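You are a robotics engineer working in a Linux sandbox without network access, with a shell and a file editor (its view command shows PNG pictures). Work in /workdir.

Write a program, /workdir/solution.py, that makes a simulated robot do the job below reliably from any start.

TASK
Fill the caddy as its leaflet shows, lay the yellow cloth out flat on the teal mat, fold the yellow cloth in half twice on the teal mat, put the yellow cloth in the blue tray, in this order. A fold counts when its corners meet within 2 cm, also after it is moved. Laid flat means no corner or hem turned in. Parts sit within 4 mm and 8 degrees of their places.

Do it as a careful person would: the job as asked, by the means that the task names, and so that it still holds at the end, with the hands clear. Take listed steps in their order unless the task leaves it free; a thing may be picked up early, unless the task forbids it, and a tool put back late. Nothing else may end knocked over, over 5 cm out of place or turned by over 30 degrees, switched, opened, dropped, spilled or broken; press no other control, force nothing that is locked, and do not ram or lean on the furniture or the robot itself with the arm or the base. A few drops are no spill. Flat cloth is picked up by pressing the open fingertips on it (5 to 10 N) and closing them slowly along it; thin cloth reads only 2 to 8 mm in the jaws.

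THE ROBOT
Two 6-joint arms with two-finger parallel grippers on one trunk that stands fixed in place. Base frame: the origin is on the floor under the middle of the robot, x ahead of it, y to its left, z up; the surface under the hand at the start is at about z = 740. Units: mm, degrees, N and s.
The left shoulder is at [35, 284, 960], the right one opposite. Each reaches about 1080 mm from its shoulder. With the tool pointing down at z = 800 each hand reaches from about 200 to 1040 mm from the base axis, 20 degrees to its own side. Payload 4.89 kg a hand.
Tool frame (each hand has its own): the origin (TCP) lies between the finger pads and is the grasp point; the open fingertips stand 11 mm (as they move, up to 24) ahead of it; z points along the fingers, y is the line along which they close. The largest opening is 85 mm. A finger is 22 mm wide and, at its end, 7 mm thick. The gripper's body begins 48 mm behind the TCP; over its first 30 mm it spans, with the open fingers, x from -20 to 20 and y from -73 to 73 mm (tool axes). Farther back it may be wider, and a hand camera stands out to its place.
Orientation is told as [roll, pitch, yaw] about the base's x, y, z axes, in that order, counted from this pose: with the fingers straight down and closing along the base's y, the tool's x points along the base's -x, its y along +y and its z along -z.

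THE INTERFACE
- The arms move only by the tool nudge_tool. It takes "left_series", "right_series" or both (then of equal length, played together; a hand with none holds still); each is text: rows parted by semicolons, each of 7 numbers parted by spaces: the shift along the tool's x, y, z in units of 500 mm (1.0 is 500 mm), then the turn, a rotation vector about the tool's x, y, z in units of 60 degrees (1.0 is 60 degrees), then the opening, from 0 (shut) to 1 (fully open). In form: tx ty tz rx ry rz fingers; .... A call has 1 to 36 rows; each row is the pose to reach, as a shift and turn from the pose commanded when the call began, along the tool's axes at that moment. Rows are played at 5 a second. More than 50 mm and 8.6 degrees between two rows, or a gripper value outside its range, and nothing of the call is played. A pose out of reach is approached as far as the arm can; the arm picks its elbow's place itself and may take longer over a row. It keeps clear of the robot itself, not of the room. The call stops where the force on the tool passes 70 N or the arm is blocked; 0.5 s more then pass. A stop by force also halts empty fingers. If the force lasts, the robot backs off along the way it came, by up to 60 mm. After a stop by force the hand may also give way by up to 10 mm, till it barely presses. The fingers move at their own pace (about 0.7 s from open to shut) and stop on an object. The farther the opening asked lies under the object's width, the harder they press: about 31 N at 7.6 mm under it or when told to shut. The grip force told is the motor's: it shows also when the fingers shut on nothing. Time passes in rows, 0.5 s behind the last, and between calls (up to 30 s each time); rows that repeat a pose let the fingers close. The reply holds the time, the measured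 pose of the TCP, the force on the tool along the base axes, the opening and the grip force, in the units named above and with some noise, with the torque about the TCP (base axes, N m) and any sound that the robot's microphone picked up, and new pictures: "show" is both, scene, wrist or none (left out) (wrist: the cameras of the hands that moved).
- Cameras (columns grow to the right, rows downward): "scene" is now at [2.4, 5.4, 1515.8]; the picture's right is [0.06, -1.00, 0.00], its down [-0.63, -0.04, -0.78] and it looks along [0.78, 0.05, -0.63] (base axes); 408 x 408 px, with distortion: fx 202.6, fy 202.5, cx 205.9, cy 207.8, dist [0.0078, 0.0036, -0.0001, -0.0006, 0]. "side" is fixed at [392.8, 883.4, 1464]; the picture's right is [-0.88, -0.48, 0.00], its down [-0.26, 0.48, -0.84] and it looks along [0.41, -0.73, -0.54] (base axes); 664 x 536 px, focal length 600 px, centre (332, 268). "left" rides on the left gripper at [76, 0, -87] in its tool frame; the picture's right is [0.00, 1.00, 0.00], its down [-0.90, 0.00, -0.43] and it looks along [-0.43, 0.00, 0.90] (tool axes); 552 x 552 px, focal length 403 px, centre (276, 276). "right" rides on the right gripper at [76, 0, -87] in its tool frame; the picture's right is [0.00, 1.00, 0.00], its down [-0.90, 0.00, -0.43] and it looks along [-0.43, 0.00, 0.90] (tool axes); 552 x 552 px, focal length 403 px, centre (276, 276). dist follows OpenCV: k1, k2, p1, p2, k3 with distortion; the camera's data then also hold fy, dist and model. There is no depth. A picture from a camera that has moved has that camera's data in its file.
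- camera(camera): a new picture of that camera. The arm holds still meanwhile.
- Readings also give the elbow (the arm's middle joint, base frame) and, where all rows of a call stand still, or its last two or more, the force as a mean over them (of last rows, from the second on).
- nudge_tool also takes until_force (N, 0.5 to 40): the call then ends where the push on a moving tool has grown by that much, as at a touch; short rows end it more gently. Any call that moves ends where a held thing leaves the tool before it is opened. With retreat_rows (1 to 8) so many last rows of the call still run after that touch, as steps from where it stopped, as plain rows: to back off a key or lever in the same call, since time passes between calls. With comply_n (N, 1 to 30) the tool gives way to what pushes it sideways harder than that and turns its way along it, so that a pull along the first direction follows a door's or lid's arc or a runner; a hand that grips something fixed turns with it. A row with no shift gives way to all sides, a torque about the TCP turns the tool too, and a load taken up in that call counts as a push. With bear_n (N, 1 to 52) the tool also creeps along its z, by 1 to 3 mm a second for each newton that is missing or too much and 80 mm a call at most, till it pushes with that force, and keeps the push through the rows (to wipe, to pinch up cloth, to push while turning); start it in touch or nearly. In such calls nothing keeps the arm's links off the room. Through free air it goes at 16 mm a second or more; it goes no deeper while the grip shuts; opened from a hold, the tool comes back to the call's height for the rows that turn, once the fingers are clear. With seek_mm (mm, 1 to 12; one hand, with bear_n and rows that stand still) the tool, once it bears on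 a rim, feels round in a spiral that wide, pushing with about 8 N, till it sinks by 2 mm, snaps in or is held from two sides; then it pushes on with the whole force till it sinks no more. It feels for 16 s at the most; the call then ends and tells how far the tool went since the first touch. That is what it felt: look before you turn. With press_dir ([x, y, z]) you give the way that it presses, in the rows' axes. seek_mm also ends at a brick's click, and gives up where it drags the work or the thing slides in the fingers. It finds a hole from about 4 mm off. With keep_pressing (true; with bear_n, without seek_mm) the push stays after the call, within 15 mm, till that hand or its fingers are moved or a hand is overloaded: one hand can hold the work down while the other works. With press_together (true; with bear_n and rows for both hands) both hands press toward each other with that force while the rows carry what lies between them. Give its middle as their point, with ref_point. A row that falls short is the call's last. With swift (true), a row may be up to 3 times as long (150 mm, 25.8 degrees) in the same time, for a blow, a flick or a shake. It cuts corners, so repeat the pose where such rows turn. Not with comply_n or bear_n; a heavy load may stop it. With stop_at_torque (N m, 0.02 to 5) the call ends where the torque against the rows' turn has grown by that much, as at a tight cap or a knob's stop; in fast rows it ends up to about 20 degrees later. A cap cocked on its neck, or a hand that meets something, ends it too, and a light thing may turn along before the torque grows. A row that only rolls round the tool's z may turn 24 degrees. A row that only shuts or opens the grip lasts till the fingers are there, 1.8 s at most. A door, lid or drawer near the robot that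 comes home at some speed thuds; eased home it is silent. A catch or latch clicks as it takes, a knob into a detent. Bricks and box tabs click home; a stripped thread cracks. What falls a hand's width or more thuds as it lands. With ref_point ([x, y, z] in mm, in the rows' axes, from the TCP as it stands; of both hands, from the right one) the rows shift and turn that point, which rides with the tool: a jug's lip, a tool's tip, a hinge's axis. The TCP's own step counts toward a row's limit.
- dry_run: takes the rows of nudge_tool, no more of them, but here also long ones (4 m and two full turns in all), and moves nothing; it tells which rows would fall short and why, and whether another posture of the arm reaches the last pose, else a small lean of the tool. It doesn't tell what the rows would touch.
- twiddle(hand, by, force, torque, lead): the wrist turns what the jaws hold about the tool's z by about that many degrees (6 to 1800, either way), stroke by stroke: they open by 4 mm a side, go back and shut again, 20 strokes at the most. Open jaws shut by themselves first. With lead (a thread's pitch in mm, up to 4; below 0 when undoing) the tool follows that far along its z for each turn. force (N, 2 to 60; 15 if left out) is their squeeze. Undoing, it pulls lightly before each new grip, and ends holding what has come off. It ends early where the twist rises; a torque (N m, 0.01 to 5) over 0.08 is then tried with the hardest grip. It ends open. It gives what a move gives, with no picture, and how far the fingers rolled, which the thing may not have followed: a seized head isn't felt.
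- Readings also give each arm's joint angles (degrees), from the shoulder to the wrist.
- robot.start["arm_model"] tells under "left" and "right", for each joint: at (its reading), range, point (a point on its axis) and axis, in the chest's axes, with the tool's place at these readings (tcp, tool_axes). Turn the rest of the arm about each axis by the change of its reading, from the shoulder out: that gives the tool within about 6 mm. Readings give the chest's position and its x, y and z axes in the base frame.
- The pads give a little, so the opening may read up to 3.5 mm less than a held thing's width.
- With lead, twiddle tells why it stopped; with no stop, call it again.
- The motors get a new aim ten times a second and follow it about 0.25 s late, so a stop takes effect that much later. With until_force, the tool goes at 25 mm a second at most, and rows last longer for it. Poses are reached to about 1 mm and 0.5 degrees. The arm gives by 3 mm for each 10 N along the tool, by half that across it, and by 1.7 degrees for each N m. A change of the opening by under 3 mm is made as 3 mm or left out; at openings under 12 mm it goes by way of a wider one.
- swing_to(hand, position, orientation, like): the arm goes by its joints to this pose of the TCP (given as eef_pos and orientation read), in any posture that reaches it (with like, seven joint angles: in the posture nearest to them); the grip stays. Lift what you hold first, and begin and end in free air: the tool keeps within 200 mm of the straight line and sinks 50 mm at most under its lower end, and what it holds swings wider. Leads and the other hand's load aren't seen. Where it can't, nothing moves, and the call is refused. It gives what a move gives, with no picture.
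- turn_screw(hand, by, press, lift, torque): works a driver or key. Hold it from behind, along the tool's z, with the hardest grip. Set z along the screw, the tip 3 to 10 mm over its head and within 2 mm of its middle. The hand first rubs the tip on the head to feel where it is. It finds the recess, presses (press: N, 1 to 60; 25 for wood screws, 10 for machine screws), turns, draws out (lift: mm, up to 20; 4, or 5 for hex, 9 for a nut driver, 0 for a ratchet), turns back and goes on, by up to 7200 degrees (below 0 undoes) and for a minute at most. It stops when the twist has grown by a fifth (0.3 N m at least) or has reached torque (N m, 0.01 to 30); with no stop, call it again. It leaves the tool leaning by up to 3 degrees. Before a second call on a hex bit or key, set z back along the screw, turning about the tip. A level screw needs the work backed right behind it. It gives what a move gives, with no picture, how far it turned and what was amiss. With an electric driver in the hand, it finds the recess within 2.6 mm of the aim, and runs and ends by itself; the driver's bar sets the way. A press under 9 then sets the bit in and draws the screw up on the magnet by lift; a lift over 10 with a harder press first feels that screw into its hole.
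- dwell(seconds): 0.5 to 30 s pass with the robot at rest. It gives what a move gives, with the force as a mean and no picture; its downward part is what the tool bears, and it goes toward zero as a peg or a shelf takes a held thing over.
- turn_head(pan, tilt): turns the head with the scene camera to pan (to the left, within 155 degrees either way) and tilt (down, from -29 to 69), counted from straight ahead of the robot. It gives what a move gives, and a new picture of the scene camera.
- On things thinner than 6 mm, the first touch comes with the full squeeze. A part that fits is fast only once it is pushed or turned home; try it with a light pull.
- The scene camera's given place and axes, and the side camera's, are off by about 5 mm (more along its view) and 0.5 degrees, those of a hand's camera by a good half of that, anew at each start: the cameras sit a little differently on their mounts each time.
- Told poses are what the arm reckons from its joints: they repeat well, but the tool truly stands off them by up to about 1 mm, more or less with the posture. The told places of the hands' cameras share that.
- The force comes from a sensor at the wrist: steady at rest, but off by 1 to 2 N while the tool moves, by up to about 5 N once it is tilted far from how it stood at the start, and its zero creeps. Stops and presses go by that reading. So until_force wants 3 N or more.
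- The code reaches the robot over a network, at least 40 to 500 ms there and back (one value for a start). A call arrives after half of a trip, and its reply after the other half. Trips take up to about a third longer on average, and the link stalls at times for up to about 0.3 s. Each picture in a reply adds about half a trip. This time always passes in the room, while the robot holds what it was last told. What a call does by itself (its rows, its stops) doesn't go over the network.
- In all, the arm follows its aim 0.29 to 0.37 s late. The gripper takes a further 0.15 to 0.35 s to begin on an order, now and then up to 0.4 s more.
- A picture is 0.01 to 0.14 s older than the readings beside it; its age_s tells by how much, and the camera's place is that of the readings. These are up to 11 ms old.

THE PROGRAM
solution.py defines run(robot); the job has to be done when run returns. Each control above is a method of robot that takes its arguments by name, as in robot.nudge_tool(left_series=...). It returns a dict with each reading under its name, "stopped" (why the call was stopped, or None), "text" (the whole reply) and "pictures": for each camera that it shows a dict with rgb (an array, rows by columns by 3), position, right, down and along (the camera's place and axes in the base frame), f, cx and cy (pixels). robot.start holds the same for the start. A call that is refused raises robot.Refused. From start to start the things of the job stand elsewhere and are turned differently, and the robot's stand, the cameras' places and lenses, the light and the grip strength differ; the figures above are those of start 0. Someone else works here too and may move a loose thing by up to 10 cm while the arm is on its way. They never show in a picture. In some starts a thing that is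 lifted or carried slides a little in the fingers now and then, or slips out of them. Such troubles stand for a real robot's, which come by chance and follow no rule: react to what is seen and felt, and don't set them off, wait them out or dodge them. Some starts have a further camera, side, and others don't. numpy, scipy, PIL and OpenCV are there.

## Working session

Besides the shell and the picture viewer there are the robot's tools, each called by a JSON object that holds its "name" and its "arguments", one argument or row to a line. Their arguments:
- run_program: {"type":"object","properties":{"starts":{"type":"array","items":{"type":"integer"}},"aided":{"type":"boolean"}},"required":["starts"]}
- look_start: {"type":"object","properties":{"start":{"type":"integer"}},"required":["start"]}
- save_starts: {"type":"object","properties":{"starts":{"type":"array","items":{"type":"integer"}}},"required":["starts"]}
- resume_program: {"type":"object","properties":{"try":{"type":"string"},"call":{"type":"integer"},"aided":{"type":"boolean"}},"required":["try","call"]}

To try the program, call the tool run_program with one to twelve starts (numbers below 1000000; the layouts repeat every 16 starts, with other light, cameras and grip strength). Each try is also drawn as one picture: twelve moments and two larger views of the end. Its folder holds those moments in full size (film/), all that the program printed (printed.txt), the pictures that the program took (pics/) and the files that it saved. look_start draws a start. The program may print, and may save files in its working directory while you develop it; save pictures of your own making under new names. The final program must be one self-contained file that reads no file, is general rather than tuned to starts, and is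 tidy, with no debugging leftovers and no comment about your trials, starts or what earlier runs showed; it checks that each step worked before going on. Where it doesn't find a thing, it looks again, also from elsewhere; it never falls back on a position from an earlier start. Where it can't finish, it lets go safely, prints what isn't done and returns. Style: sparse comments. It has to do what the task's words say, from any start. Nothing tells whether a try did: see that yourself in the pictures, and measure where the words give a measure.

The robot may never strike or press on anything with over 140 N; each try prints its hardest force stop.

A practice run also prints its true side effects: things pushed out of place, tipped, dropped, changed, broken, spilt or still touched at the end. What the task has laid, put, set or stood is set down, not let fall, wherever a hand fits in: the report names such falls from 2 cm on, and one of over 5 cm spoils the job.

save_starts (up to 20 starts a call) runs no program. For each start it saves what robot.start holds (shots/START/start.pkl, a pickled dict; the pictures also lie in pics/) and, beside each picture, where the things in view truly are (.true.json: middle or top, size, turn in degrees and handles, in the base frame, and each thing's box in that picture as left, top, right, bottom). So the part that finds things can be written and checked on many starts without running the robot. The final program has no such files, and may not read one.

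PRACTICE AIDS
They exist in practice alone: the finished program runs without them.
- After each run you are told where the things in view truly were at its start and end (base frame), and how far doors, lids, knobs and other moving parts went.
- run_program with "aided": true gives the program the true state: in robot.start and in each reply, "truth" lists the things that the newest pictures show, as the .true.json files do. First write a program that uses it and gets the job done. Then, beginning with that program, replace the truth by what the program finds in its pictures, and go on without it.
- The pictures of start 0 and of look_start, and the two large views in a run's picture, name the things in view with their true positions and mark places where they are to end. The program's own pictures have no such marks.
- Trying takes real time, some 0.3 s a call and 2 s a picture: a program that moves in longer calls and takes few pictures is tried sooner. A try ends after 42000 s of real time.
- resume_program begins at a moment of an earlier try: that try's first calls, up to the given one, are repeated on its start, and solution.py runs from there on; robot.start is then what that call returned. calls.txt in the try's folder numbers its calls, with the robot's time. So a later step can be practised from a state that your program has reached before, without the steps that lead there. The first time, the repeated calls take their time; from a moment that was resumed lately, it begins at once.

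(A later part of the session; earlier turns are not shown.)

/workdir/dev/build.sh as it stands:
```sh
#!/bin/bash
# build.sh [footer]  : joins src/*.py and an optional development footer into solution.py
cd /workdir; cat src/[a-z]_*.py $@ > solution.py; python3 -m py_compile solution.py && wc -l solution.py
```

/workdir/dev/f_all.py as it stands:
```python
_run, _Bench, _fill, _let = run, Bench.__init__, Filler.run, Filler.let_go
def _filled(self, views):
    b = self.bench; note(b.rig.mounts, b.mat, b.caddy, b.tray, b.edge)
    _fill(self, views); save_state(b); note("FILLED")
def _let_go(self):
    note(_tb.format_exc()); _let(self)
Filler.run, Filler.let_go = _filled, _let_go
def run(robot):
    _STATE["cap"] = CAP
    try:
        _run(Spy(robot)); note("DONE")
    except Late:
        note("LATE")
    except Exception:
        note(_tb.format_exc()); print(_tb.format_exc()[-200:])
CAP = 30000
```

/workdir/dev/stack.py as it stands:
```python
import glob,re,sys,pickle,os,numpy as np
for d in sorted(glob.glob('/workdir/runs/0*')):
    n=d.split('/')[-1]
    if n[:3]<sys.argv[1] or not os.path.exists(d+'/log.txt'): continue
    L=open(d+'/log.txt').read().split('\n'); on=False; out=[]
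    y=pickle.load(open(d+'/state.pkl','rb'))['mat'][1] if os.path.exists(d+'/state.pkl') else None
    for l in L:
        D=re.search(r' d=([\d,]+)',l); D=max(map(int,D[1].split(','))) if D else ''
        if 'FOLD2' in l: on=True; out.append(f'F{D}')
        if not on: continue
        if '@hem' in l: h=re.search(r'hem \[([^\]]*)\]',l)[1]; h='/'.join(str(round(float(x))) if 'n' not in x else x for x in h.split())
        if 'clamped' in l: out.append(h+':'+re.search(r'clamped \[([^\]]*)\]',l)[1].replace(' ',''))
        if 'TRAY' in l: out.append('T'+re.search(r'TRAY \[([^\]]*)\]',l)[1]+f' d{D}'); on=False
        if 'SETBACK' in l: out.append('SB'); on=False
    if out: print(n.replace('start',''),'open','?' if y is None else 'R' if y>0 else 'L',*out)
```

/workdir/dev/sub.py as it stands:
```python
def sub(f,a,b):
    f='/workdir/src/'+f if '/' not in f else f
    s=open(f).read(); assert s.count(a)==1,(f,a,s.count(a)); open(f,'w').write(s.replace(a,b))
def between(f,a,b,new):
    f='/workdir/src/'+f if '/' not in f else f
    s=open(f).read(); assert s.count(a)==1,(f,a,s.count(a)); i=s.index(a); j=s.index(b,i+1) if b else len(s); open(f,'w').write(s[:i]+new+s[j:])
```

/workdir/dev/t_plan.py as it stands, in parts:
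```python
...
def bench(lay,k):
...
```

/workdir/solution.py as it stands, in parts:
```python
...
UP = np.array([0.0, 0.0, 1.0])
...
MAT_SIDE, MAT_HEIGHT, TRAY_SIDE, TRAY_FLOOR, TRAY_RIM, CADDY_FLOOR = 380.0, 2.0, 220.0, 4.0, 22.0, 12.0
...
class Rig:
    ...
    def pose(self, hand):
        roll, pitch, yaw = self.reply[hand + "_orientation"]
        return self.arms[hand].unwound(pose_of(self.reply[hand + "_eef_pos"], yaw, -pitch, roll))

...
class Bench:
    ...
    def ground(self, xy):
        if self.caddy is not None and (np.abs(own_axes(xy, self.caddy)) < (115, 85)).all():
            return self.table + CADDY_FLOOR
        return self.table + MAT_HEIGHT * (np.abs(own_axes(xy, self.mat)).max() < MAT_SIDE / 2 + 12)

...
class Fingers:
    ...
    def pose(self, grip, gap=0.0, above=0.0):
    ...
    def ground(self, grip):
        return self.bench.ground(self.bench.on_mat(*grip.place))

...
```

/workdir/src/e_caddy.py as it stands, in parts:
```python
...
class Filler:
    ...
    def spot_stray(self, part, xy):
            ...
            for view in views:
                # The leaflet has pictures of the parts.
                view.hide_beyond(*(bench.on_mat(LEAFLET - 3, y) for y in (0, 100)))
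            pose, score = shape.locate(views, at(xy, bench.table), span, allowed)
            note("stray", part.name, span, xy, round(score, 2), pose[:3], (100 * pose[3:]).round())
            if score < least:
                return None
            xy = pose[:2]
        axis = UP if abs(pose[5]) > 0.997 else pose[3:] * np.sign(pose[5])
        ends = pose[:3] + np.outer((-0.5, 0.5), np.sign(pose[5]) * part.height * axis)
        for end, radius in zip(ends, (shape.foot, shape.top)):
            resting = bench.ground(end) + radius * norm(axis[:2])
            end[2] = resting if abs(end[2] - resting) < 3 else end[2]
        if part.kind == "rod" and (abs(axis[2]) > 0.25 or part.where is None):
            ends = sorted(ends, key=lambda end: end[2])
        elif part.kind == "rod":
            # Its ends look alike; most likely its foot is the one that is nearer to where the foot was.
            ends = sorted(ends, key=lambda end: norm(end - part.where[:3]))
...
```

{"name": "resume_program", "arguments": {
  "try": "068_start79",
  "call": 467,
  "aided": true
}}

```text
start 79: the program ran to its end; ended at 1112 s after 42 calls; force stops 0; side effects: none; picture: runs/071_start79/film.png
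truly, at the start (base frame, mm): pouring caddy middle [871.0, 593.0, 762.0], turned -161.0 degrees; three-well mould middle [952.0, 239.0, 750.0], turned -116.0 degrees; pink silicone cup middle [835.0, 294.0, 773.0], turned -148.0 degrees; pink mica pot middle [855.0, 54.0, 762.0], turned 171.0 degrees; pink stirring rod middle [637.0, 447.0, 800.0], turned 10.0 degrees; white silicone cup middle [746.0, 198.0, 773.0], turned -65.0 degrees; white mica pot middle [663.0, 286.0, 762.0], turned 60.0 degrees; white stirring rod middle [627.0, 502.0, 800.0], turned 10.0 degrees; yellow cloth middle [981.0, -69.0, 762.0], its own corners [[916.0, -93.0, 746.0], [994.0, -179.0, 744.0], [926.0, -133.0, 783.0], [1003.0, 41.0, 743.0]], 21% lying open; teal mat top [820.0, 200.0, 742.0], turned -90.0 degrees; pour tray top [730.0, -135.0, 744.0], turned -90.0 degrees; rod block middle [632.0, 475.0, 757.0], turned -80.0 degrees; blue tray middle [730.0, -135.0, 751.0], turned -90.0 degrees
truly, at the end (base frame, mm): pouring caddy middle [871.0, 593.0, 762.0], turned -161.0 degrees; three-well mould middle [855.0, 637.0, 760.0], turned -161.0 degrees; pink silicone cup middle [958.0, 579.0, 783.0], turned -129.0 degrees; pink mica pot middle [936.0, 666.0, 772.0], turned -150.0 degrees; pink stirring rod middle [910.0, 554.0, 807.0], turned 49.0 degrees; white silicone cup middle [811.0, 528.0, 783.0], turned -36.0 degrees; white mica pot middle [774.0, 608.0, 772.0], turned 90.0 degrees; white stirring rod middle [864.0, 538.0, 807.0], turned 69.0 degrees; yellow cloth middle [721.0, -133.0, 747.0], its own corners [[795.0, -199.0, 748.0], [792.0, -202.0, 745.0], [796.0, -200.0, 745.0], [797.0, -196.0, 746.0]], 26% lying open; teal mat top [820.0, 200.0, 742.0], turned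 -90.0 degrees; pour tray top [730.0, -135.0, 744.0], turned -90.0 degrees; blue tray middle [730.0, -135.0, 751.0], turned -90.0 degrees; rod block middle [632.0, 475.0, 757.0], turned -80.0 degrees
```

{"name": "resume_program", "arguments": {
  "try": "068_start83",
  "call": 252,
  "aided": true
}}

```text
start 83: the program ran to its end; ended at 750 s after 75 calls; force stops 0; side effects: none; picture: runs/072_start83/film.png
truly, at the start (base frame, mm): pouring caddy middle [857.0, 603.0, 762.0], turned 168.0 degrees; three-well mould middle [876.0, 88.0, 750.0], turned -162.0 degrees; pink silicone cup middle [886.0, 303.0, 773.0], turned 136.0 degrees; pink mica pot middle [726.0, 116.0, 762.0], turned -56.0 degrees; pink stirring rod middle [634.0, 433.0, 800.0], turned -1.0 degrees; white silicone cup middle [675.0, 349.0, 773.0], turned -83.0 degrees; white mica pot middle [735.0, 225.0, 762.0], turned 131.0 degrees; white stirring rod middle [635.0, 489.0, 800.0], turned -1.0 degrees; yellow cloth middle [959.0, -214.0, 761.0], its own corners [[880.0, -217.0, 741.0], [910.0, -323.0, 752.0], [971.0, -279.0, 795.0], [999.0, -83.0, 741.0]], 30% lying open; teal mat top [820.0, 150.0, 742.0], turned -90.0 degrees; pour tray top [730.0, -185.0, 744.0], turned -90.0 degrees; rod block middle [634.0, 461.0, 757.0], turned -91.0 degrees; blue tray middle [730.0, -185.0, 751.0], turned -90.0 degrees
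truly, at the end (base frame, mm): pouring caddy middle [857.0, 603.0, 762.0], turned 168.0 degrees; three-well mould middle [867.0, 649.0, 760.0], turned 168.0 degrees; pink silicone cup middle [924.0, 546.0, 783.0], turned 154.0 degrees; pink mica pot middle [950.0, 632.0, 772.0], turned -27.0 degrees; pink stirring rod middle [869.0, 549.0, 807.0], turned 17.0 degrees; white silicone cup middle [771.0, 579.0, 783.0], turned -64.0 degrees; white mica pot middle [782.0, 668.0, 772.0], turned 159.0 degrees; white stirring rod middle [822.0, 559.0, 807.0], turned 8.0 degrees; yellow cloth middle [808.0, 130.0, 743.0], its own corners [[664.0, -21.0, 743.0], [656.0, 273.0, 743.0], [955.0, 279.0, 743.0], [959.0, -15.0, 743.0]], 100% lying open; teal mat top [820.0, 150.0, 742.0], turned -90.0 degrees; pour tray top [730.0, -185.0, 744.0], turned -90.0 degrees; blue tray middle [730.0, -185.0, 751.0], turned -90.0 degrees; rod block middle [634.0, 461.0, 757.0], turned -91.0 degrees
```

```bash
cd /workdir/dev; for d in $(ls -d ../runs/07[1-9]*); do echo $d; grep -E 'hem|clamped|slid|SETB|TRAY|see |END|Error' $d/log.txt | sed -E 's/ [0-9]+s [0-9]+r\]/]/; s/@//g; s/None \[\(.*\|/|/; s/\| T .* d=/d=/' | cut -c1-130; done
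```

```text
../runs/071_start79
[3] hem [26 29.7] 18.65 [[-266, 70], [-271, -106]] d=5,2,5,3,3,6
[7] slid [19.5 1.4] 1.20 d=3,1,5,4,3,4
[12] hem [29.8 30.8] 6.08 [[-271, 67], [-271, -99]] d=3,0,4,4,3,4
[23] clamped [2.7, 4.6] d=4,1,5,4,4,4
[41] TRAY [149.1 147.2] d=5,4,4,4,3,8
[41] END d=5,4,4,4,3,8
../runs/072_start83
[3] hem [-47 -52.3] 0.0 [[-197, 109], [-187, -186]] d=295,296,289,296,415,418
[7] slid [-72.6 -0.7] -1.02 d=294,294,294,292,415,416
[12] hem [10.3 21.5] 0.0 [[-251, 108], [-262, -190]] d=294,275,294,289,411,403
[23] clamped [0.0, 1.3] d=293,274,294,293,412,402
[30] hem [9.7 22.2] 0.0 [[-252, 108], [-262, -190]] d=295,274,294,291,413,402
[34] slid [41 1.7] 2.41 d=294,281,294,270,401,405
[39] hem [-14.4 -17.6] 0.0 [[-228, 109], [-219, -186]] d=295,264,293,255,389,396
[43] slid [-36 -0.4] -0.62 d=295,293,292,288,412,414
[48] hem [10.4 21.2] 0.0 [[-259, 110], [-258, -189]] d=294,286,292,287,411,409
[59] clamped [1.6, 1.6] d=288,296,292,293,413,414
[74] see 0.99 True [297 298.3] [294 291 293 297] [(83, 2, (1.0)), (93, 1, (1.0)), (85, 2, (1.0)), (95, 1, (1.0))] d=294,299,294,29
[74] END d=294,299,294,295,418,418
```

```bash
cd /workdir/dev && for d in ../runs/068*; do awk -F'[][ ]' '$2<70' $d/log.txt | grep -E 'stray|found' | sed -E "s/ [0-9]+s [0-9]+r\]/]/; s/^/${d##*start} /" | cut -c1-120; done; grep -B3 -A3 "LOST" ../runs/068_start8[2-9]/log.txt | sed -E 's/.*start([0-9]+).log.txt./\1/; s/ [0-9]+s [0-9]+r\]/]/' | cut -c1-150
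```

```text
81 [36] stray white cup 190 [819.3 99 ] 0.65 [860.8 280.3 774.6] [1 1 100] | 
81 [42] stray white cup 50 [860.8 280.3] 0.75 [860.2 280.2 774.4] [1 -2 100] | 
81 [42] found white cup True [860.2 280.2 742.5 0 -0 0 ] | 
82 [36] stray pink cup 190 [820.5 -1 ] 0.73 [730.4 195.5 772.6] [-2 6 100] | 
82 [42] stray pink cup 50 [730.4 195.5] 0.89 [730.4 195.5 774.2] [1 9 100] | 
82 [42] found pink cup True [730.3 192.7 744.2 86.4 -5.2 0.3] | 
83 [29] found pink pot False [725.4 116.3 742.5 0 0 0 ] | 
83 [38] stray white cup 190 [817.3 149.7] 0.49 [676.6 346.4 776.7] [3 -1 100] | 
83 [44] stray white cup 50 [676.6 346.4] 0.82 [675.2 349.1 772.9] [-0 11 99] | 
83 [44] found white cup True [675.3 345.8 744.9 91 -6.5 -0.1] | 
84 [29] found white pot False [899.4 181.6 743.8 0 0 0 ] | 
84 [38] stray white cup 190 [819.9 0.3] 0.32 [943.5 -191 783.1] [99 -2 14] | 
84 [48] stray white cup 190 [819.9 0.3] 0.32 [917.5 195 774.1] [79 51 -33] | 
84 [57] stray white cup 190 [729.9 0 ] 0.85 [656.2 149.7 775.4] [3 0 100] | 
84 [63] stray white cup 50 [656.2 149.7] 0.83 [656.8 149.7 775.2] [2 -2 100] | 
84 [63] found white cup True [656.8 149.7 743.8 0 -0 0 ] | 
89[84] gripped 42.7 9.7 None | 
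89[85] lifted 42.7 9.2 None | 
89[86] stopped stopped in row 7 (left hand): the held thing left the tool; the commanded pose is now the measured one | 
89[86] LOST [863.2 170.7 785.7 -11.2 -0.5 0.3] | 
89[97] stray pink cup 190 [863.2 170.7] 0.93 [814.3 53.2 768.7] [-73 -67 9] | 
89[103] stray pink cup 50 [814.3 53.2] 0.92 [814.1 52.9 768 ] [-74 -66 12] | 
89[103] found pink cup True [837.1 73.3 764.4 -138.4 56.2 -63.3] | 
```

```bash
cd /workdir/dev && python3 - <<'E'
from sub import *
sub('e_caddy.py','''        axis = UP if abs(pose[5]) > 0.997 else pose[3:] * np.sign(pose[5])
''','''        on_caddy = bench.ground(xy) > bench.table + MAT_HEIGHT
        axis = UP if abs(pose[5]) > (0.997 if on_caddy else 0.98) else pose[3:] * np.sign(pose[5])
''')
E
cd .. && cp -r src dev/old/src_073 && python3 dev/clean.py && cp solution.py dev/old/clean_073.py && dev/build.sh dev/f_common.py dev/f_all.py
```

```text
2204 lines; longest 131 ; >130: 1
never used: set() False
2346 solution.py
```

{"name": "run_program", "arguments": {
  "starts": [90,91,92,93,94,95,96,97,98,99,100,101]
}}

```text
start 90: the program ran to its end; ended at 569 s after 222 calls; force stops 0; side effects: none; picture: runs/073_start90/film.png
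truly, at the start (base frame, mm): pouring caddy middle [911.0, 379.0, 762.0], turned -98.0 degrees; three-well mould middle [624.0, -85.0, 750.0], turned -128.0 degrees; pink silicone cup middle [897.0, -70.0, 773.0], turned -158.0 degrees; pink mica pot middle [830.0, 149.0, 762.0], turned 12.0 degrees; pink stirring rod middle [684.0, 283.0, 800.0], turned 15.0 degrees; white silicone cup middle [740.0, -137.0, 773.0], turned -103.0 degrees; white mica pot middle [758.0, -47.0, 762.0], turned -63.0 degrees; white stirring rod middle [669.0, 338.0, 800.0], turned 15.0 degrees; yellow cloth middle [938.0, -380.0, 765.0], its own corners [[866.0, -401.0, 742.0], [942.0, -492.0, 746.0], [889.0, -453.0, 769.0], [926.0, -274.0, 741.0]], 21% lying open; teal mat top [820.0, 0.0, 742.0], turned -90.0 degrees; pour tray top [730.0, -335.0, 744.0], turned -90.0 degrees; rod block middle [676.0, 311.0, 757.0], turned -75.0 degrees; blue tray middle [730.0, -335.0, 751.0], turned -90.0 degrees
truly, at the end (base frame, mm): pouring caddy middle [912.0, 379.0, 762.0], turned -98.0 degrees; three-well mould middle [794.0, 147.0, 750.0], turned -55.0 degrees; pink silicone cup middle [897.0, -70.0, 773.0], turned -158.0 degrees; pink mica pot middle [862.0, 167.0, 762.0], turned 21.0 degrees; pink stirring rod middle [684.0, 283.0, 800.0], turned 15.0 degrees; white silicone cup middle [740.0, -137.0, 773.0], turned -103.0 degrees; white mica pot middle [710.0, 112.0, 762.0], turned 2.0 degrees; white stirring rod middle [669.0, 338.0, 800.0], turned 15.0 degrees; yellow cloth middle [938.0, -380.0, 765.0], its own corners [[866.0, -401.0, 742.0], [942.0, -492.0, 746.0], [889.0, -453.0, 769.0], [926.0, -274.0, 741.0]], 21% lying open; teal mat top [820.0, 0.0, 742.0], turned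 -90.0 degrees; pour tray top [730.0, -335.0, 744.0], turned -90.0 degrees; rod block middle [676.0, 311.0, 757.0], turned -75.0 degrees; blue tray middle [730.0, -335.0, 751.0], turned -90.0 degrees
Stopped: the purple mould is not in its place. Not done: the purple mould is not in the caddy; the white pot is not in the caddy; the pink pot is not in the caddy; the white cup is not in the caddy; the pink cup is not in the caddy; the white rod is not in the caddy; the pink rod is not in the caddy; the cloth is not laid flat; it is not folded once; it is not folded twice; it is not in the tray

start 91: the program ran to its end; ended at 912 s after 385 calls; force stops 0; side effects: none; picture: runs/073_start91/film.png
truly, at the start (base frame, mm): pouring caddy middle [874.0, 144.0, 762.0], turned 143.0 degrees; three-well mould middle [943.0, -182.0, 750.0], turned -42.0 degrees; pink silicone cup middle [784.0, -338.0, 773.0], turned 67.0 degrees; pink mica pot middle [784.0, -256.0, 762.0], turned 27.0 degrees; pink stirring rod middle [630.0, 22.0, 800.0], turned -5.0 degrees; white silicone cup middle [872.0, -64.0, 773.0], turned 111.0 degrees; white mica pot middle [771.0, -146.0, 762.0], turned 103.0 degrees; white stirring rod middle [635.0, 78.0, 800.0], turned -5.0 degrees; yellow cloth middle [1008.0, -530.0, 767.0], its own corners [[928.0, -543.0, 749.0], [989.0, -647.0, 748.0], [1004.0, -607.0, 780.0], [997.0, -400.0, 741.0]], 21% lying open; teal mat top [820.0, -200.0, 742.0], turned -90.0 degrees; pour tray top [730.0, -535.0, 744.0], turned -90.0 degrees; rod block middle [633.0, 50.0, 757.0], turned -95.0 degrees; blue tray middle [730.0, -535.0, 751.0], turned -90.0 degrees
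truly, at the end (base frame, mm): pouring caddy middle [874.0, 144.0, 762.0], turned 143.0 degrees; three-well mould middle [902.0, 181.0, 760.0], turned 144.0 degrees; pink silicone cup middle [911.0, 64.0, 783.0], turned 91.0 degrees; pink mica pot middle [970.0, 130.0, 772.0], turned 61.0 degrees; pink stirring rod middle [863.0, 89.0, 807.0], turned 18.0 degrees; white silicone cup middle [786.0, 157.0, 783.0], turned 125.0 degrees; white mica pot middle [833.0, 233.0, 772.0], turned 127.0 degrees; white stirring rod middle [825.0, 118.0, 807.0], turned 28.0 degrees; yellow cloth middle [725.0, -532.0, 747.0], its own corners [[794.0, -462.0, 745.0], [799.0, -462.0, 746.0], [795.0, -460.0, 746.0], [791.0, -475.0, 744.0]], 26% lying open; teal mat top [820.0, -200.0, 742.0], turned -90.0 degrees; pour tray top [730.0, -535.0, 744.0], turned -90.0 degrees; blue tray middle [730.0, -535.0, 751.0], turned -90.0 degrees; rod block middle [633.0, 50.0, 757.0], turned -95.0 degrees

start 92: the program ran to its end; ended at 377 s after 174 calls; force stops 0; side effects: pour cloth on the floor; picture: runs/073_start92/film.png
truly, at the start (base frame, mm): pouring caddy middle [889.0, 602.0, 762.0], turned 113.0 degrees; three-well mould middle [864.0, 256.0, 750.0], turned 130.0 degrees; pink silicone cup middle [755.0, 335.0, 773.0], turned -108.0 degrees; pink mica pot middle [757.0, 64.0, 762.0], turned 136.0 degrees; pink stirring rod middle [675.0, 451.0, 800.0], turned -3.0 degrees; white silicone cup middle [638.0, 193.0, 773.0], turned 22.0 degrees; white mica pot middle [764.0, 219.0, 762.0], turned 32.0 degrees; white stirring rod middle [678.0, 507.0, 800.0], turned -3.0 degrees; yellow cloth middle [1006.0, -96.0, 763.0], its own corners [[933.0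, -108.0, 741.0], [1002.0, -208.0, 748.0], [972.0, -177.0, 767.0], [1030.0, 46.0, 745.0]], 23% lying open; teal mat top [820.0, 200.0, 742.0], turned -90.0 degrees; pour tray top [730.0, -135.0, 744.0], turned -90.0 degrees; rod block middle [676.0, 479.0, 757.0], turned -93.0 degrees; blue tray middle [730.0, -135.0, 751.0], turned -90.0 degrees
truly, at the end (base frame, mm): pouring caddy middle [889.0, 602.0, 762.0], turned 113.0 degrees; three-well mould middle [932.0, 621.0, 760.0], turned 113.0 degrees; pink silicone cup middle [881.0, 514.0, 783.0], turned -124.0 degrees; pink mica pot middle [966.0, 542.0, 772.0], turned 129.0 degrees; pink stirring rod middle [852.0, 560.0, 807.0], turned -9.0 degrees; white silicone cup middle [820.0, 657.0, 783.0], turned 95.0 degrees; white mica pot middle [898.0, 700.0, 772.0], turned 125.0 degrees; white stirring rod middle [834.0, 605.0, 807.0], turned -20.0 degrees; yellow cloth middle [500.0, 110.0, 8.0], its own corners [[514.0, 91.0, 10.0], [425.0, 240.0, 1.0], [468.0, -16.0, 1.0], [524.0, -28.0, 1.0]], 44% lying open; teal mat top [820.0, 200.0, 742.0], turned -90.0 degrees; pour tray top [730.0, -135.0, 744.0], turned -90.0 degrees; rod block middle [676.0, 479.0, 757.0], turned -93.0 degrees; blue tray middle [730.0, -135.0, 751.0], turned -90.0 degrees
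Stopped: the yellow cloth is nowhere to be seen. Not done: the cloth is not laid flat; it is not folded once; it is not folded twice; it is not in the tray

start 93: the program ran to its end; ended at 843 s after 364 calls; force stops 0; side effects: none; picture: runs/073_start93/film.png
truly, at the start (base frame, mm): pouring caddy middle [886.0, 447.0, 762.0], turned -160.0 degrees; three-well mould middle [793.0, -15.0, 750.0], turned 20.0 degrees; pink silicone cup middle [831.0, 171.0, 773.0], turned 139.0 degrees; pink mica pot middle [658.0, 106.0, 762.0], turned -159.0 degrees; pink stirring rod middle [658.0, 333.0, 800.0], turned 21.0 degrees; white silicone cup middle [937.0, 131.0, 773.0], turned -99.0 degrees; white mica pot middle [703.0, 209.0, 762.0], turned -118.0 degrees; white stirring rod middle [637.0, 385.0, 800.0], turned 21.0 degrees; yellow cloth middle [985.0, -227.0, 764.0], its own corners [[918.0, -233.0, 741.0], [997.0, -319.0, 745.0], [968.0, -317.0, 741.0], [972.0, -110.0, 741.0]], 20% lying open; teal mat top [820.0, 100.0, 742.0], turned -90.0 degrees; pour tray top [730.0, -235.0, 744.0], turned -90.0 degrees; rod block middle [648.0, 359.0, 757.0], turned -69.0 degrees; blue tray middle [730.0, -235.0, 751.0], turned -90.0 degrees
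truly, at the end (base frame, mm): pouring caddy middle [886.0, 447.0, 762.0], turned -160.0 degrees; three-well mould middle [872.0, 492.0, 760.0], turned -160.0 degrees; pink silicone cup middle [973.0, 434.0, 783.0], turned 159.0 degrees; pink mica pot middle [952.0, 520.0, 772.0], turned -119.0 degrees; pink stirring rod middle [926.0, 409.0, 807.0], turned 81.0 degrees; white silicone cup middle [827.0, 382.0, 783.0], turned -79.0 degrees; white mica pot middle [790.0, 462.0, 772.0], turned -98.0 degrees; white stirring rod middle [881.0, 392.0, 807.0], turned 91.0 degrees; yellow cloth middle [726.0, -237.0, 746.0], its own corners [[795.0, -308.0, 745.0], [799.0, -305.0, 745.0], [798.0, -308.0, 746.0], [794.0, -308.0, 748.0]], 26% lying open; teal mat top [820.0, 100.0, 742.0], turned -90.0 degrees; pour tray top [730.0, -235.0, 744.0], turned -90.0 degrees; rod block middle [647.0, 359.0, 757.0], turned -69.0 degrees; blue tray middle [730.0, -235.0, 751.0], turned -90.0 degrees

start 94: the program ran to its end; ended at 895 s after 374 calls; force stops 0; side effects: none; picture: runs/073_start94/film.png
truly, at the start (base frame, mm): pouring caddy middle [852.0, 527.0, 762.0], turned -167.0 degrees; three-well mould middle [892.0, 170.0, 750.0], turned 21.0 degrees; pink silicone cup middle [903.0, 333.0, 773.0], turned 5.0 degrees; pink mica pot middle [736.0, 61.0, 762.0], turned -141.0 degrees; pink stirring rod middle [666.0, 520.0, 800.0], turned -9.0 degrees; white silicone cup middle [732.0, 235.0, 773.0], turned -31.0 degrees; white mica pot middle [846.0, 250.0, 762.0], turned 179.0 degrees; white stirring rod middle [674.0, 576.0, 800.0], turned -9.0 degrees; yellow cloth middle [996.0, -112.0, 762.0], its own corners [[936.0, -151.0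, 743.0], [1026.0, -217.0, 753.0], [964.0, -186.0, 774.0], [970.0, 19.0, 748.0]], 21% lying open; teal mat top [820.0, 200.0, 742.0], turned -90.0 degrees; pour tray top [730.0, -135.0, 744.0], turned -90.0 degrees; blue tray middle [730.0, -135.0, 751.0], turned -90.0 degrees; rod block middle [670.0, 548.0, 757.0], turned -99.0 degrees
truly, at the end (base frame, mm): pouring caddy middle [852.0, 527.0, 762.0], turned -167.0 degrees; three-well mould middle [841.0, 572.0, 760.0], turned -167.0 degrees; pink silicone cup middle [938.0, 503.0, 783.0], turned 17.0 degrees; pink mica pot middle [925.0, 592.0, 772.0], turned -98.0 degrees; pink stirring rod middle [887.0, 484.0, 807.0], turned 24.0 degrees; white silicone cup middle [786.0, 469.0, 783.0], turned -18.0 degrees; white mica pot middle [758.0, 554.0, 772.0], turned -128.0 degrees; white stirring rod middle [840.0, 473.0, 807.0], turned 34.0 degrees; yellow cloth middle [726.0, -140.0, 747.0], its own corners [[798.0, -213.0, 745.0], [800.0, -202.0, 748.0], [798.0, -209.0, 750.0], [783.0, -218.0, 745.0]], 27% lying open; teal mat top [820.0, 200.0, 742.0], turned -90.0 degrees; pour tray top [730.0, -135.0, 744.0], turned -90.0 degrees; rod block middle [670.0, 548.0, 757.0], turned -99.0 degrees; blue tray middle [730.0, -135.0, 751.0], turned -90.0 degrees

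start 95: the program ran to its end; ended at 982 s after 387 calls; force stops 0; side effects: none; picture: runs/073_start95/film.png
truly, at the start (base frame, mm): pouring caddy middle [871.0, 593.0, 762.0], turned -161.0 degrees; three-well mould middle [952.0, 239.0, 750.0], turned -116.0 degrees; pink silicone cup middle [835.0, 294.0, 773.0], turned -148.0 degrees; pink mica pot middle [855.0, 54.0, 762.0], turned 171.0 degrees; pink stirring rod middle [637.0, 447.0, 800.0], turned 10.0 degrees; white silicone cup middle [746.0, 198.0, 773.0], turned -65.0 degrees; white mica pot middle [663.0, 286.0, 762.0], turned 60.0 degrees; white stirring rod middle [627.0, 502.0, 800.0], turned 10.0 degrees; yellow cloth middle [981.0, -69.0, 762.0], its own corners [[916.0, -93.0, 746.0], [994.0, -179.0, 744.0], [926.0, -133.0, 783.0], [1003.0, 41.0, 743.0]], 21% lying open; teal mat top [820.0, 200.0, 742.0], turned -90.0 degrees; pour tray top [730.0, -135.0, 744.0], turned -90.0 degrees; rod block middle [632.0, 475.0, 757.0], turned -80.0 degrees; blue tray middle [730.0, -135.0, 751.0], turned -90.0 degrees
truly, at the end (base frame, mm): pouring caddy middle [871.0, 593.0, 762.0], turned -161.0 degrees; three-well mould middle [855.0, 637.0, 760.0], turned -160.0 degrees; pink silicone cup middle [958.0, 579.0, 783.0], turned -128.0 degrees; pink mica pot middle [936.0, 666.0, 772.0], turned -149.0 degrees; pink stirring rod middle [910.0, 554.0, 807.0], turned 49.0 degrees; white silicone cup middle [811.0, 527.0, 783.0], turned -35.0 degrees; white mica pot middle [774.0, 609.0, 772.0], turned 90.0 degrees; white stirring rod middle [865.0, 538.0, 807.0], turned 69.0 degrees; yellow cloth middle [726.0, -139.0, 746.0], its own corners [[792.0, -214.0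, 752.0], [793.0, -210.0, 751.0], [790.0, -216.0, 745.0], [789.0, -214.0, 752.0]], 27% lying open; teal mat top [820.0, 200.0, 742.0], turned -90.0 degrees; pour tray top [730.0, -135.0, 744.0], turned -90.0 degrees; rod block middle [632.0, 475.0, 757.0], turned -80.0 degrees; blue tray middle [730.0, -135.0, 751.0], turned -90.0 degrees

start 96: the program ran to its end; ended at 751 s after 318 calls; force stops 0; side effects: none; picture: runs/073_start96/film.png
truly, at the start (base frame, mm): pouring caddy middle [871.0, 415.0, 762.0], turned 125.0 degrees; three-well mould middle [823.0, -18.0, 750.0], turned 68.0 degrees; pink silicone cup middle [654.0, -118.0, 773.0], turned -98.0 degrees; pink mica pot middle [838.0, 134.0, 762.0], turned 105.0 degrees; pink stirring rod middle [633.0, 283.0, 800.0], turned 4.0 degrees; white silicone cup middle [962.0, 85.0, 773.0], turned 92.0 degrees; white mica pot middle [765.0, 91.0, 762.0], turned -23.0 degrees; white stirring rod middle [629.0, 339.0, 800.0], turned 4.0 degrees; yellow cloth middle [979.0, -329.0, 760.0], its own corners [[910.0, -360.0, 743.0], [994.0, -433.0, 750.0], [1000.0, -312.0, 784.0], [946.0, -191.0, 741.0]], 27% lying open; teal mat top [820.0, 0.0, 742.0], turned -90.0 degrees; pour tray top [730.0, -335.0, 744.0], turned -90.0 degrees; rod block middle [631.0, 311.0, 757.0], turned -86.0 degrees; blue tray middle [730.0, -335.0, 751.0], turned -90.0 degrees
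truly, at the end (base frame, mm): pouring caddy middle [871.0, 415.0, 762.0], turned 125.0 degrees; three-well mould middle [910.0, 442.0, 760.0], turned 125.0 degrees; pink silicone cup middle [882.0, 327.0, 783.0], turned -73.0 degrees; pink mica pot middle [960.0, 372.0, 772.0], turned 90.0 degrees; pink stirring rod middle [844.0, 367.0, 807.0], turned 9.0 degrees; white silicone cup middle [792.0, 455.0, 783.0], turned 77.0 degrees; white mica pot middle [861.0, 513.0, 772.0], turned -28.0 degrees; white stirring rod middle [817.0, 406.0, 807.0], turned -1.0 degrees; yellow cloth middle [728.0, -340.0, 746.0], its own corners [[800.0, -411.0, 746.0], [796.0, -412.0, 745.0], [795.0, -413.0, 745.0], [796.0, -410.0, 747.0]], 26% lying open; teal mat top [820.0, 0.0, 742.0], turned -90.0 degrees; pour tray top [730.0, -335.0, 744.0], turned -90.0 degrees; rod block middle [631.0, 311.0, 757.0], turned -86.0 degrees; blue tray middle [730.0, -335.0, 751.0], turned -90.0 degrees

start 97: the program ran to its end; ended at 898 s after 395 calls; force stops 1, the hardest at 78 N; side effects: none; picture: runs/073_start97/film.png
truly, at the start (base frame, mm): pouring caddy middle [867.0, 452.0, 762.0], turned -172.0 degrees; three-well mould middle [768.0, 32.0, 750.0], turned -7.0 degrees; pink silicone cup middle [750.0, 111.0, 773.0], turned 74.0 degrees; pink mica pot middle [704.0, -55.0, 762.0], turned 145.0 degrees; pink stirring rod middle [663.0, 392.0, 800.0], turned -19.0 degrees; white silicone cup middle [860.0, 281.0, 773.0], turned 78.0 degrees; white mica pot middle [760.0, 190.0, 762.0], turned -24.0 degrees; white stirring rod middle [681.0, 445.0, 800.0], turned -19.0 degrees; yellow cloth middle [964.0, -273.0, 759.0], its own corners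 [[906.0, -261.0, 741.0], [949.0, -367.0, 741.0], [938.0, -366.0, 764.0], [1051.0, -158.0, 741.0]], 28% lying open; teal mat top [820.0, 100.0, 742.0], turned -90.0 degrees; pour tray top [730.0, -235.0, 744.0], turned -90.0 degrees; blue tray middle [730.0, -235.0, 751.0], turned -90.0 degrees; rod block middle [672.0, 418.0, 757.0], turned -109.0 degrees
truly, at the end (base frame, mm): pouring caddy middle [867.0, 452.0, 762.0], turned -172.0 degrees; three-well mould middle [860.0, 498.0, 760.0], turned -171.0 degrees; pink silicone cup middle [949.0, 421.0, 783.0], turned 92.0 degrees; pink mica pot middle [945.0, 510.0, 772.0], turned -168.0 degrees; pink stirring rod middle [897.0, 406.0, 807.0], turned 19.0 degrees; white silicone cup middle [795.0, 399.0, 783.0], turned 85.0 degrees; white mica pot middle [774.0, 487.0, 772.0], turned 28.0 degrees; white stirring rod middle [850.0, 398.0, 807.0], turned 28.0 degrees; yellow cloth middle [733.0, -240.0, 746.0], its own corners [[800.0, -313.0, 747.0], [800.0, -313.0, 745.0], [802.0, -312.0, 746.0], [803.0, -309.0, 746.0]], 25% lying open; teal mat top [820.0, 100.0, 742.0], turned -90.0 degrees; pour tray top [730.0, -235.0, 744.0], turned -90.0 degrees; rod block middle [672.0, 418.0, 757.0], turned -109.0 degrees; blue tray middle [730.0, -235.0, 751.0], turned -90.0 degrees

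start 98: the program ran to its end; ended at 827 s after 347 calls; force stops 0; side effects: none; picture: runs/073_start98/film.png
truly, at the start (base frame, mm): pouring caddy middle [872.0, 392.0, 762.0], turned -68.0 degrees; three-well mould middle [881.0, 78.0, 750.0], turned -19.0 degrees; pink silicone cup middle [729.0, 196.0, 773.0], turned -57.0 degrees; pink mica pot middle [854.0, -30.0, 762.0], turned -94.0 degrees; pink stirring rod middle [669.0, 284.0, 800.0], turned -21.0 degrees; white silicone cup middle [700.0, -109.0, 773.0], turned -5.0 degrees; white mica pot middle [870.0, 175.0, 762.0], turned -87.0 degrees; white stirring rod middle [689.0, 337.0, 800.0], turned -21.0 degrees; yellow cloth middle [958.0, -337.0, 766.0], its own corners [[901.0, -353.0, 746.0], [967.0, -440.0, 749.0], [917.0, -349.0, 783.0], [956.0, -204.0, 741.0]], 22% lying open; teal mat top [820.0, 0.0, 742.0], turned -90.0 degrees; pour tray top [730.0, -335.0, 744.0], turned -90.0 degrees; rod block middle [679.0, 311.0, 757.0], turned -111.0 degrees; blue tray middle [730.0, -335.0, 751.0], turned -90.0 degrees
truly, at the end (base frame, mm): pouring caddy middle [872.0, 392.0, 762.0], turned -68.0 degrees; three-well mould middle [828.0, 375.0, 760.0], turned -69.0 degrees; pink silicone cup middle [881.0, 480.0, 783.0], turned -70.0 degrees; pink mica pot middle [796.0, 454.0, 772.0], turned -113.0 degrees; pink stirring rod middle [909.0, 433.0, 807.0], turned -133.0 degrees; white silicone cup middle [940.0, 334.0, 783.0], turned -3.0 degrees; white mica pot middle [860.0, 295.0, 772.0], turned -116.0 degrees; white stirring rod middle [927.0, 388.0, 807.0], turned -170.0 degrees; yellow cloth middle [731.0, -340.0, 746.0], its own corners [[798.0, -413.0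, 748.0], [798.0, -414.0, 745.0], [801.0, -412.0, 746.0], [803.0, -410.0, 746.0]], 26% lying open; teal mat top [820.0, 0.0, 742.0], turned -90.0 degrees; pour tray top [730.0, -335.0, 744.0], turned -90.0 degrees; rod block middle [679.0, 311.0, 757.0], turned -111.0 degrees; blue tray middle [730.0, -335.0, 751.0], turned -90.0 degrees

start 99: the program ran to its end; ended at 856 s after 370 calls; force stops 0; side effects: none; picture: runs/073_start99/film.png
truly, at the start (base frame, mm): pouring caddy middle [857.0, 603.0, 762.0], turned 168.0 degrees; three-well mould middle [876.0, 88.0, 750.0], turned -162.0 degrees; pink silicone cup middle [886.0, 303.0, 773.0], turned 136.0 degrees; pink mica pot middle [726.0, 116.0, 762.0], turned -56.0 degrees; pink stirring rod middle [634.0, 433.0, 800.0], turned -1.0 degrees; white silicone cup middle [675.0, 349.0, 773.0], turned -83.0 degrees; white mica pot middle [735.0, 225.0, 762.0], turned 131.0 degrees; white stirring rod middle [635.0, 489.0, 800.0], turned -1.0 degrees; yellow cloth middle [959.0, -214.0, 761.0], its own corners [[880.0, -217.0, 741.0], [910.0, -323.0, 752.0], [971.0, -279.0, 795.0], [999.0, -83.0, 741.0]], 30% lying open; teal mat top [820.0, 150.0, 742.0], turned -90.0 degrees; pour tray top [730.0, -185.0, 744.0], turned -90.0 degrees; rod block middle [634.0, 461.0, 757.0], turned -91.0 degrees; blue tray middle [730.0, -185.0, 751.0], turned -90.0 degrees
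truly, at the end (base frame, mm): pouring caddy middle [857.0, 603.0, 762.0], turned 168.0 degrees; three-well mould middle [866.0, 649.0, 760.0], turned 168.0 degrees; pink silicone cup middle [925.0, 546.0, 783.0], turned 154.0 degrees; pink mica pot middle [951.0, 631.0, 772.0], turned -28.0 degrees; pink stirring rod middle [870.0, 549.0, 807.0], turned 17.0 degrees; white silicone cup middle [772.0, 578.0, 783.0], turned -75.0 degrees; white mica pot middle [782.0, 667.0, 772.0], turned 156.0 degrees; white stirring rod middle [823.0, 559.0, 807.0], turned 7.0 degrees; yellow cloth middle [727.0, -191.0, 746.0], its own corners [[794.0, -264.0, 747.0], [793.0, -264.0, 745.0], [798.0, -263.0, 745.0], [796.0, -263.0, 746.0]], 27% lying open; teal mat top [820.0, 150.0, 742.0], turned -90.0 degrees; pour tray top [730.0, -185.0, 744.0], turned -90.0 degrees; rod block middle [634.0, 461.0, 757.0], turned -91.0 degrees; blue tray middle [730.0, -185.0, 751.0], turned -90.0 degrees

start 100: the program ran to its end; ended at 799 s after 361 calls; force stops 0; side effects: none; picture: runs/073_start100/film.png
truly, at the start (base frame, mm): pouring caddy middle [876.0, 397.0, 762.0], turned -30.0 degrees; three-well mould middle [870.0, 27.0, 750.0], turned 90.0 degrees; pink silicone cup middle [750.0, 107.0, 773.0], turned -6.0 degrees; pink mica pot middle [736.0, -65.0, 762.0], turned 111.0 degrees; pink stirring rod middle [673.0, 272.0, 800.0], turned 5.0 degrees; white silicone cup middle [656.0, 150.0, 773.0], turned -59.0 degrees; white mica pot middle [900.0, 182.0, 762.0], turned 57.0 degrees; white stirring rod middle [669.0, 328.0, 800.0], turned 5.0 degrees; yellow cloth middle [992.0, -373.0, 761.0], its own corners [[938.0, -397.0, 747.0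], [1024.0, -474.0, 755.0], [1074.0, -416.0, 786.0], [963.0, -240.0, 741.0]], 25% lying open; teal mat top [820.0, 0.0, 742.0], turned -90.0 degrees; pour tray top [730.0, -335.0, 744.0], turned -90.0 degrees; rod block middle [671.0, 300.0, 757.0], turned -85.0 degrees; blue tray middle [730.0, -335.0, 751.0], turned -90.0 degrees
truly, at the end (base frame, mm): pouring caddy middle [876.0, 397.0, 762.0], turned -30.0 degrees; three-well mould middle [853.0, 356.0, 760.0], turned -31.0 degrees; pink silicone cup middle [830.0, 472.0, 783.0], turned 13.0 degrees; pink mica pot middle [778.0, 399.0, 772.0], turned 140.0 degrees; pink stirring rod middle [880.0, 452.0, 807.0], turned -66.0 degrees; white silicone cup middle [965.0, 394.0, 783.0], turned -40.0 degrees; white mica pot middle [927.0, 313.0, 772.0], turned 67.0 degrees; white stirring rod middle [923.0, 427.0, 807.0], turned -86.0 degrees; yellow cloth middle [731.0, -333.0, 746.0], its own corners [[802.0, -265.0, 745.0], [803.0, -262.0, 746.0], [800.0, -261.0, 747.0], [798.0, -261.0, 745.0]], 27% lying open; teal mat top [820.0, 0.0, 742.0], turned -90.0 degrees; pour tray top [730.0, -335.0, 744.0], turned -90.0 degrees; rod block middle [671.0, 300.0, 757.0], turned -85.0 degrees; blue tray middle [730.0, -335.0, 751.0], turned -90.0 degrees

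start 101: the program ran to its end; ended at 891 s after 347 calls; force stops 0; side effects: none; picture: runs/073_start101/film.png
truly, at the start (base frame, mm): pouring caddy middle [894.0, 521.0, 762.0], turned 104.0 degrees; three-well mould middle [755.0, 160.0, 750.0], turned -10.0 degrees; pink silicone cup middle [707.0, 57.0, 773.0], turned -32.0 degrees; pink mica pot middle [969.0, 168.0, 762.0], turned 134.0 degrees; pink stirring rod middle [652.0, 350.0, 800.0], turned -8.0 degrees; white silicone cup middle [799.0, -57.0, 773.0], turned -155.0 degrees; white mica pot middle [705.0, 236.0, 762.0], turned 54.0 degrees; white stirring rod middle [660.0, 406.0, 800.0], turned -8.0 degrees; yellow cloth middle [975.0, -199.0, 758.0], its own corners [[913.0, -185.0, 741.0], [937.0, -309.0, 741.0], [969.0, -299.0, 741.0], [1067.0, -85.0, 741.0]], 31% lying open; teal mat top [820.0, 100.0, 742.0], turned -90.0 degrees; pour tray top [730.0, -235.0, 744.0], turned -90.0 degrees; rod block middle [656.0, 378.0, 757.0], turned -98.0 degrees; blue tray middle [730.0, -235.0, 751.0], turned -90.0 degrees
truly, at the end (base frame, mm): pouring caddy middle [894.0, 521.0, 762.0], turned 104.0 degrees; three-well mould middle [939.0, 533.0, 760.0], turned 103.0 degrees; pink silicone cup middle [873.0, 435.0, 783.0], turned -37.0 degrees; pink mica pot middle [960.0, 450.0, 772.0], turned 108.0 degrees; pink stirring rod middle [851.0, 486.0, 807.0], turned -4.0 degrees; white silicone cup middle [834.0, 587.0, 783.0], turned -80.0 degrees; white mica pot middle [919.0, 616.0, 772.0], turned 128.0 degrees; white stirring rod middle [839.0, 533.0, 807.0], turned 6.0 degrees; yellow cloth middle [727.0, -241.0, 746.0], its own corners [[798.0, -311.0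, 746.0], [794.0, -313.0, 745.0], [796.0, -312.0, 745.0], [800.0, -307.0, 746.0]], 27% lying open; teal mat top [820.0, 100.0, 742.0], turned -90.0 degrees; pour tray top [730.0, -235.0, 744.0], turned -90.0 degrees; rod block middle [656.0, 378.0, 757.0], turned -98.0 degrees; blue tray middle [730.0, -235.0, 751.0], turned -90.0 degrees
```

```bash
cd /workdir/dev; F='s/ [0-9]+s [0-9]+r\]/]/; s/@//g; s/stopped in row/row/; s/; the commanded.*//'; head -48 ../runs/073_start90/log.txt | sed -E "$F" | cut -c1-150; echo; sed -n '/FILLED/,$p' ../runs/073_start92/log.txt | head -16 | sed -E "$F" | cut -c1-170; python3 stack.py 073; grep -n '"stopped": "[^"]*70' ../runs/073_start97/truth.jsonl | cut -c1-700
```

```text
[24] {'left': [-0.2, -0 , -0.1, 3.4, -0.9, 3.3], 'right': [-0.1, -0.2, -0.4, -3.9, -3 , -5.2]} [820 0.4 741.3 0.1 0 0 ] [911.7 379.5 741.3 262.8 0 0 ]
[27] bring purple mould left True (46.0, 5.0, 11.5, 17.0, 0.0, 0, 0.0, 19) 413 443 [623.8 -84.1 743.3 233.3 0 0 ] | 
[29] seen [-0.1 -0.4 0 -0.7] | 
[32] gripped 45.9 21.6 None | 
[33] lifted 45.9 21.2 None | 
[34] stopped row 10 (left hand): the held thing left the tool
[34] LOST [699.1 63.6 812.6 -118.1 -0.3 -0.1] | 
[38] found purple mould False [734.4 -34.6 743.3 238.4 0 0 ] | 
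[38] bring white pot right False (41.5, 5.0, 32.0, 7.0, 0.0, 0, 0.0, 19) 20 30 [759.3 -44.6 743.3 0 0 0 ] | 
[41] seen [0.7 -3.4 0 0 ] | 
[43] stopped row 6 (right hand): the force on the tool changed by as much as was asked
[54] stray white pot 190 [760 -48] 0.82 [761.4 -47.6 763.5] [-1 -2 100] | 
[60] stray white pot 50 [761.4 -47.6] 0.79 [761.7 -47.7 763.8] [-1 0 100] | 
[60] found white pot True [761.7 -47.7 743.3 0 -0 0 ] | 
[60] bring white pot right False (41.5, 5.0, 32.0, 7.0, 0.0, 0, 0.0, 19) 20 30 [761.7 -47.7 743.3 0 -0 0 ] | 
[64] stopped row 7 (right hand): the force on the tool changed by as much as was asked
[75] stray white pot 190 [761.7 -47.7] 0.82 [764 -49.3 763.2] [-1 2 100] | 
[81] stray white pot 50 [764 -49.3] 0.79 [764.3 -49.2 763.7] [-1 2 100] | 
[81] found white pot True [764.3 -49.2 743.3 0 -0 0 ] | 
[81] bring white pot right False (41.5, 5.0, 32.0, 7.0, 0.0, 0, 0.0, 19) 20 30 [764.3 -49.2 743.3 0 -0 0 ] | 
[85] stopped row 7 (right hand): the force on the tool changed by as much as was asked
[96] stray white pot 190 [764.3 -49.2] 0.83 [766.6 -50.8 763.7] [0 -0 100] | 
[102] stray white pot 50 [766.6 -50.8] 0.83 [766.3 -50.8 763.6] [1 -1 100] | 
[102] found white pot True [766.3 -50.8 743.3 0 -0 0 ] | 
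[102] bring white pot right False (41.5, 5.0, 32.0, 7.0, 0.0, 0, 0.0, 19) 20 30 [766.3 -50.8 743.3 0 -0 0 ] | 
[106] stopped row 7 (right hand): the force on the tool changed by as much as was asked
[117] stray white pot 190 [766.3 -50.8] 0.85 [770.6 -53.1 763.8] [-0 -1 100] | 
[123] stray white pot 50 [770.6 -53.1] 0.85 [770.3 -53.2 763.9] [1 0 100] | 
[123] found white pot True [770.3 -53.2 743.3 0 -0 0 ] | 
[123] bring white pot right False (41.5, 5.0, 32.0, 7.0, 0.0, 0, 0.0, 19) 20 30 [770.3 -53.2 743.3 0 -0 0 ] | 
[127] stopped row 7 (right hand): the force on the tool changed by as much as was asked
[138] stray white pot 190 [770.3 -53.2] 0.84 [785.1 -62.5 763.3] [0 -0 100] | 
[144] stray white pot 50 [785.1 -62.5] 0.87 [785.2 -62.8 763.7] [1 -1 100] | 
[144] found white pot True [785.2 -62.8 743.3 0 -0 0 ] | 
[144] bring white pot right False (41.5, 5.0, 32.0, 7.0, 0.0, 0, 0.0, 10) 330 30 [785.2 -62.8 743.3 0 -0 0 ] | 
[149] gripped 41.5 17.7 None | 
[150] lifted 41.5 17.7 None | 
[152] carried 41.5 17.7 | 
[152] hold 1.0 [-1.1 0.1 -1.3 0 -0 -0.3] | 
[154] down [-0 0.5 1.5] [0.4 -0.2 0.7] | 
[156] bring purple mould left True (46.0, 5.0, 11.5, 17.0, 0.0, 0, 0.0, 19) 418 443 [734.4 -34.6 743.3 238.4 0 0 ] | 
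[161] found purple mould False [749.7 -35.3 743.3 239.3 0 0 ] | 
[161] bring purple mould left True (46.0, 5.0, 11.5, 17.0, 0.0, 0, 0.0, 19) 419 443 [749.7 -35.3 743.3 239.3 0 0 ] | 
[163] seen [0.2 5.2 0 -182.5] | 
[163] bring purple mould left True (46.0, 5.0, 11.5, 17.0, 0.0, 0, 0.0, 19) 237 443 [749.9 -30.1 743.3 56.8 0 0 ] | 
[166] seen [-1.2 -1.3 0 2.2] | 
[169] gripped 45.9 13.5 None | 
[170] lifted 45.9 14.4 None | 

[118] FILLED | 
[128] find 4 0.19 | ?
[130] hover [207.3 -156.7] [173.7 -184.1] [189 -205] [14.2] 26.50 | ?
[132] press 1.0 [189.8 -205 9.1] | 
[133] press 4.5 [190 -204.6 8.8] | 
[134] press 6.2 [190.3 -204.6 8.8] | 
[136] pinched [189 -205] 113.52 31 7.7 | 
[137] swept (70, 410, 0) [(8.0, [124, -233, 412])] | 
[138] SETBACK row 27 (right hand): the held thing left the tool
[173] Traceback (most recent call last):
 File "solution.py", line 2237, in run
 cloth.run()
 ~~~~~~~~~^^
 File "solution.py", line 1802, in run
 outline = self.spread()
 File "solution.py", line 2114, in spread
073_100 open L F 28/28:3.2,2.5 T147.5 149.7 d
073_101 open R F 28/30:2.9,3.6 T148 148.5 d
073_91 open L F 28:2.8 T148 149.5 d
073_93 open R F 27/26:2.4,4.1 T148 148 d
073_94 open R F 29/30:2.7,3.6 T155.4 149.6 d
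073_95 open R F 24/28:2.6,6.4 26/28:2.6,3.5 T148.4 150.3 d
073_96 open R F 29/30:2.3,3.6 T147.2 148.4 d
073_97 open R F 28/29:2.0,3.6 T148.1 148.2 d
073_98 open R F 27/28:2.5,3.6 T148.9 148.8 d
073_99 open R F 28/28:3.2,4.4 T148.7 148.2 d
```

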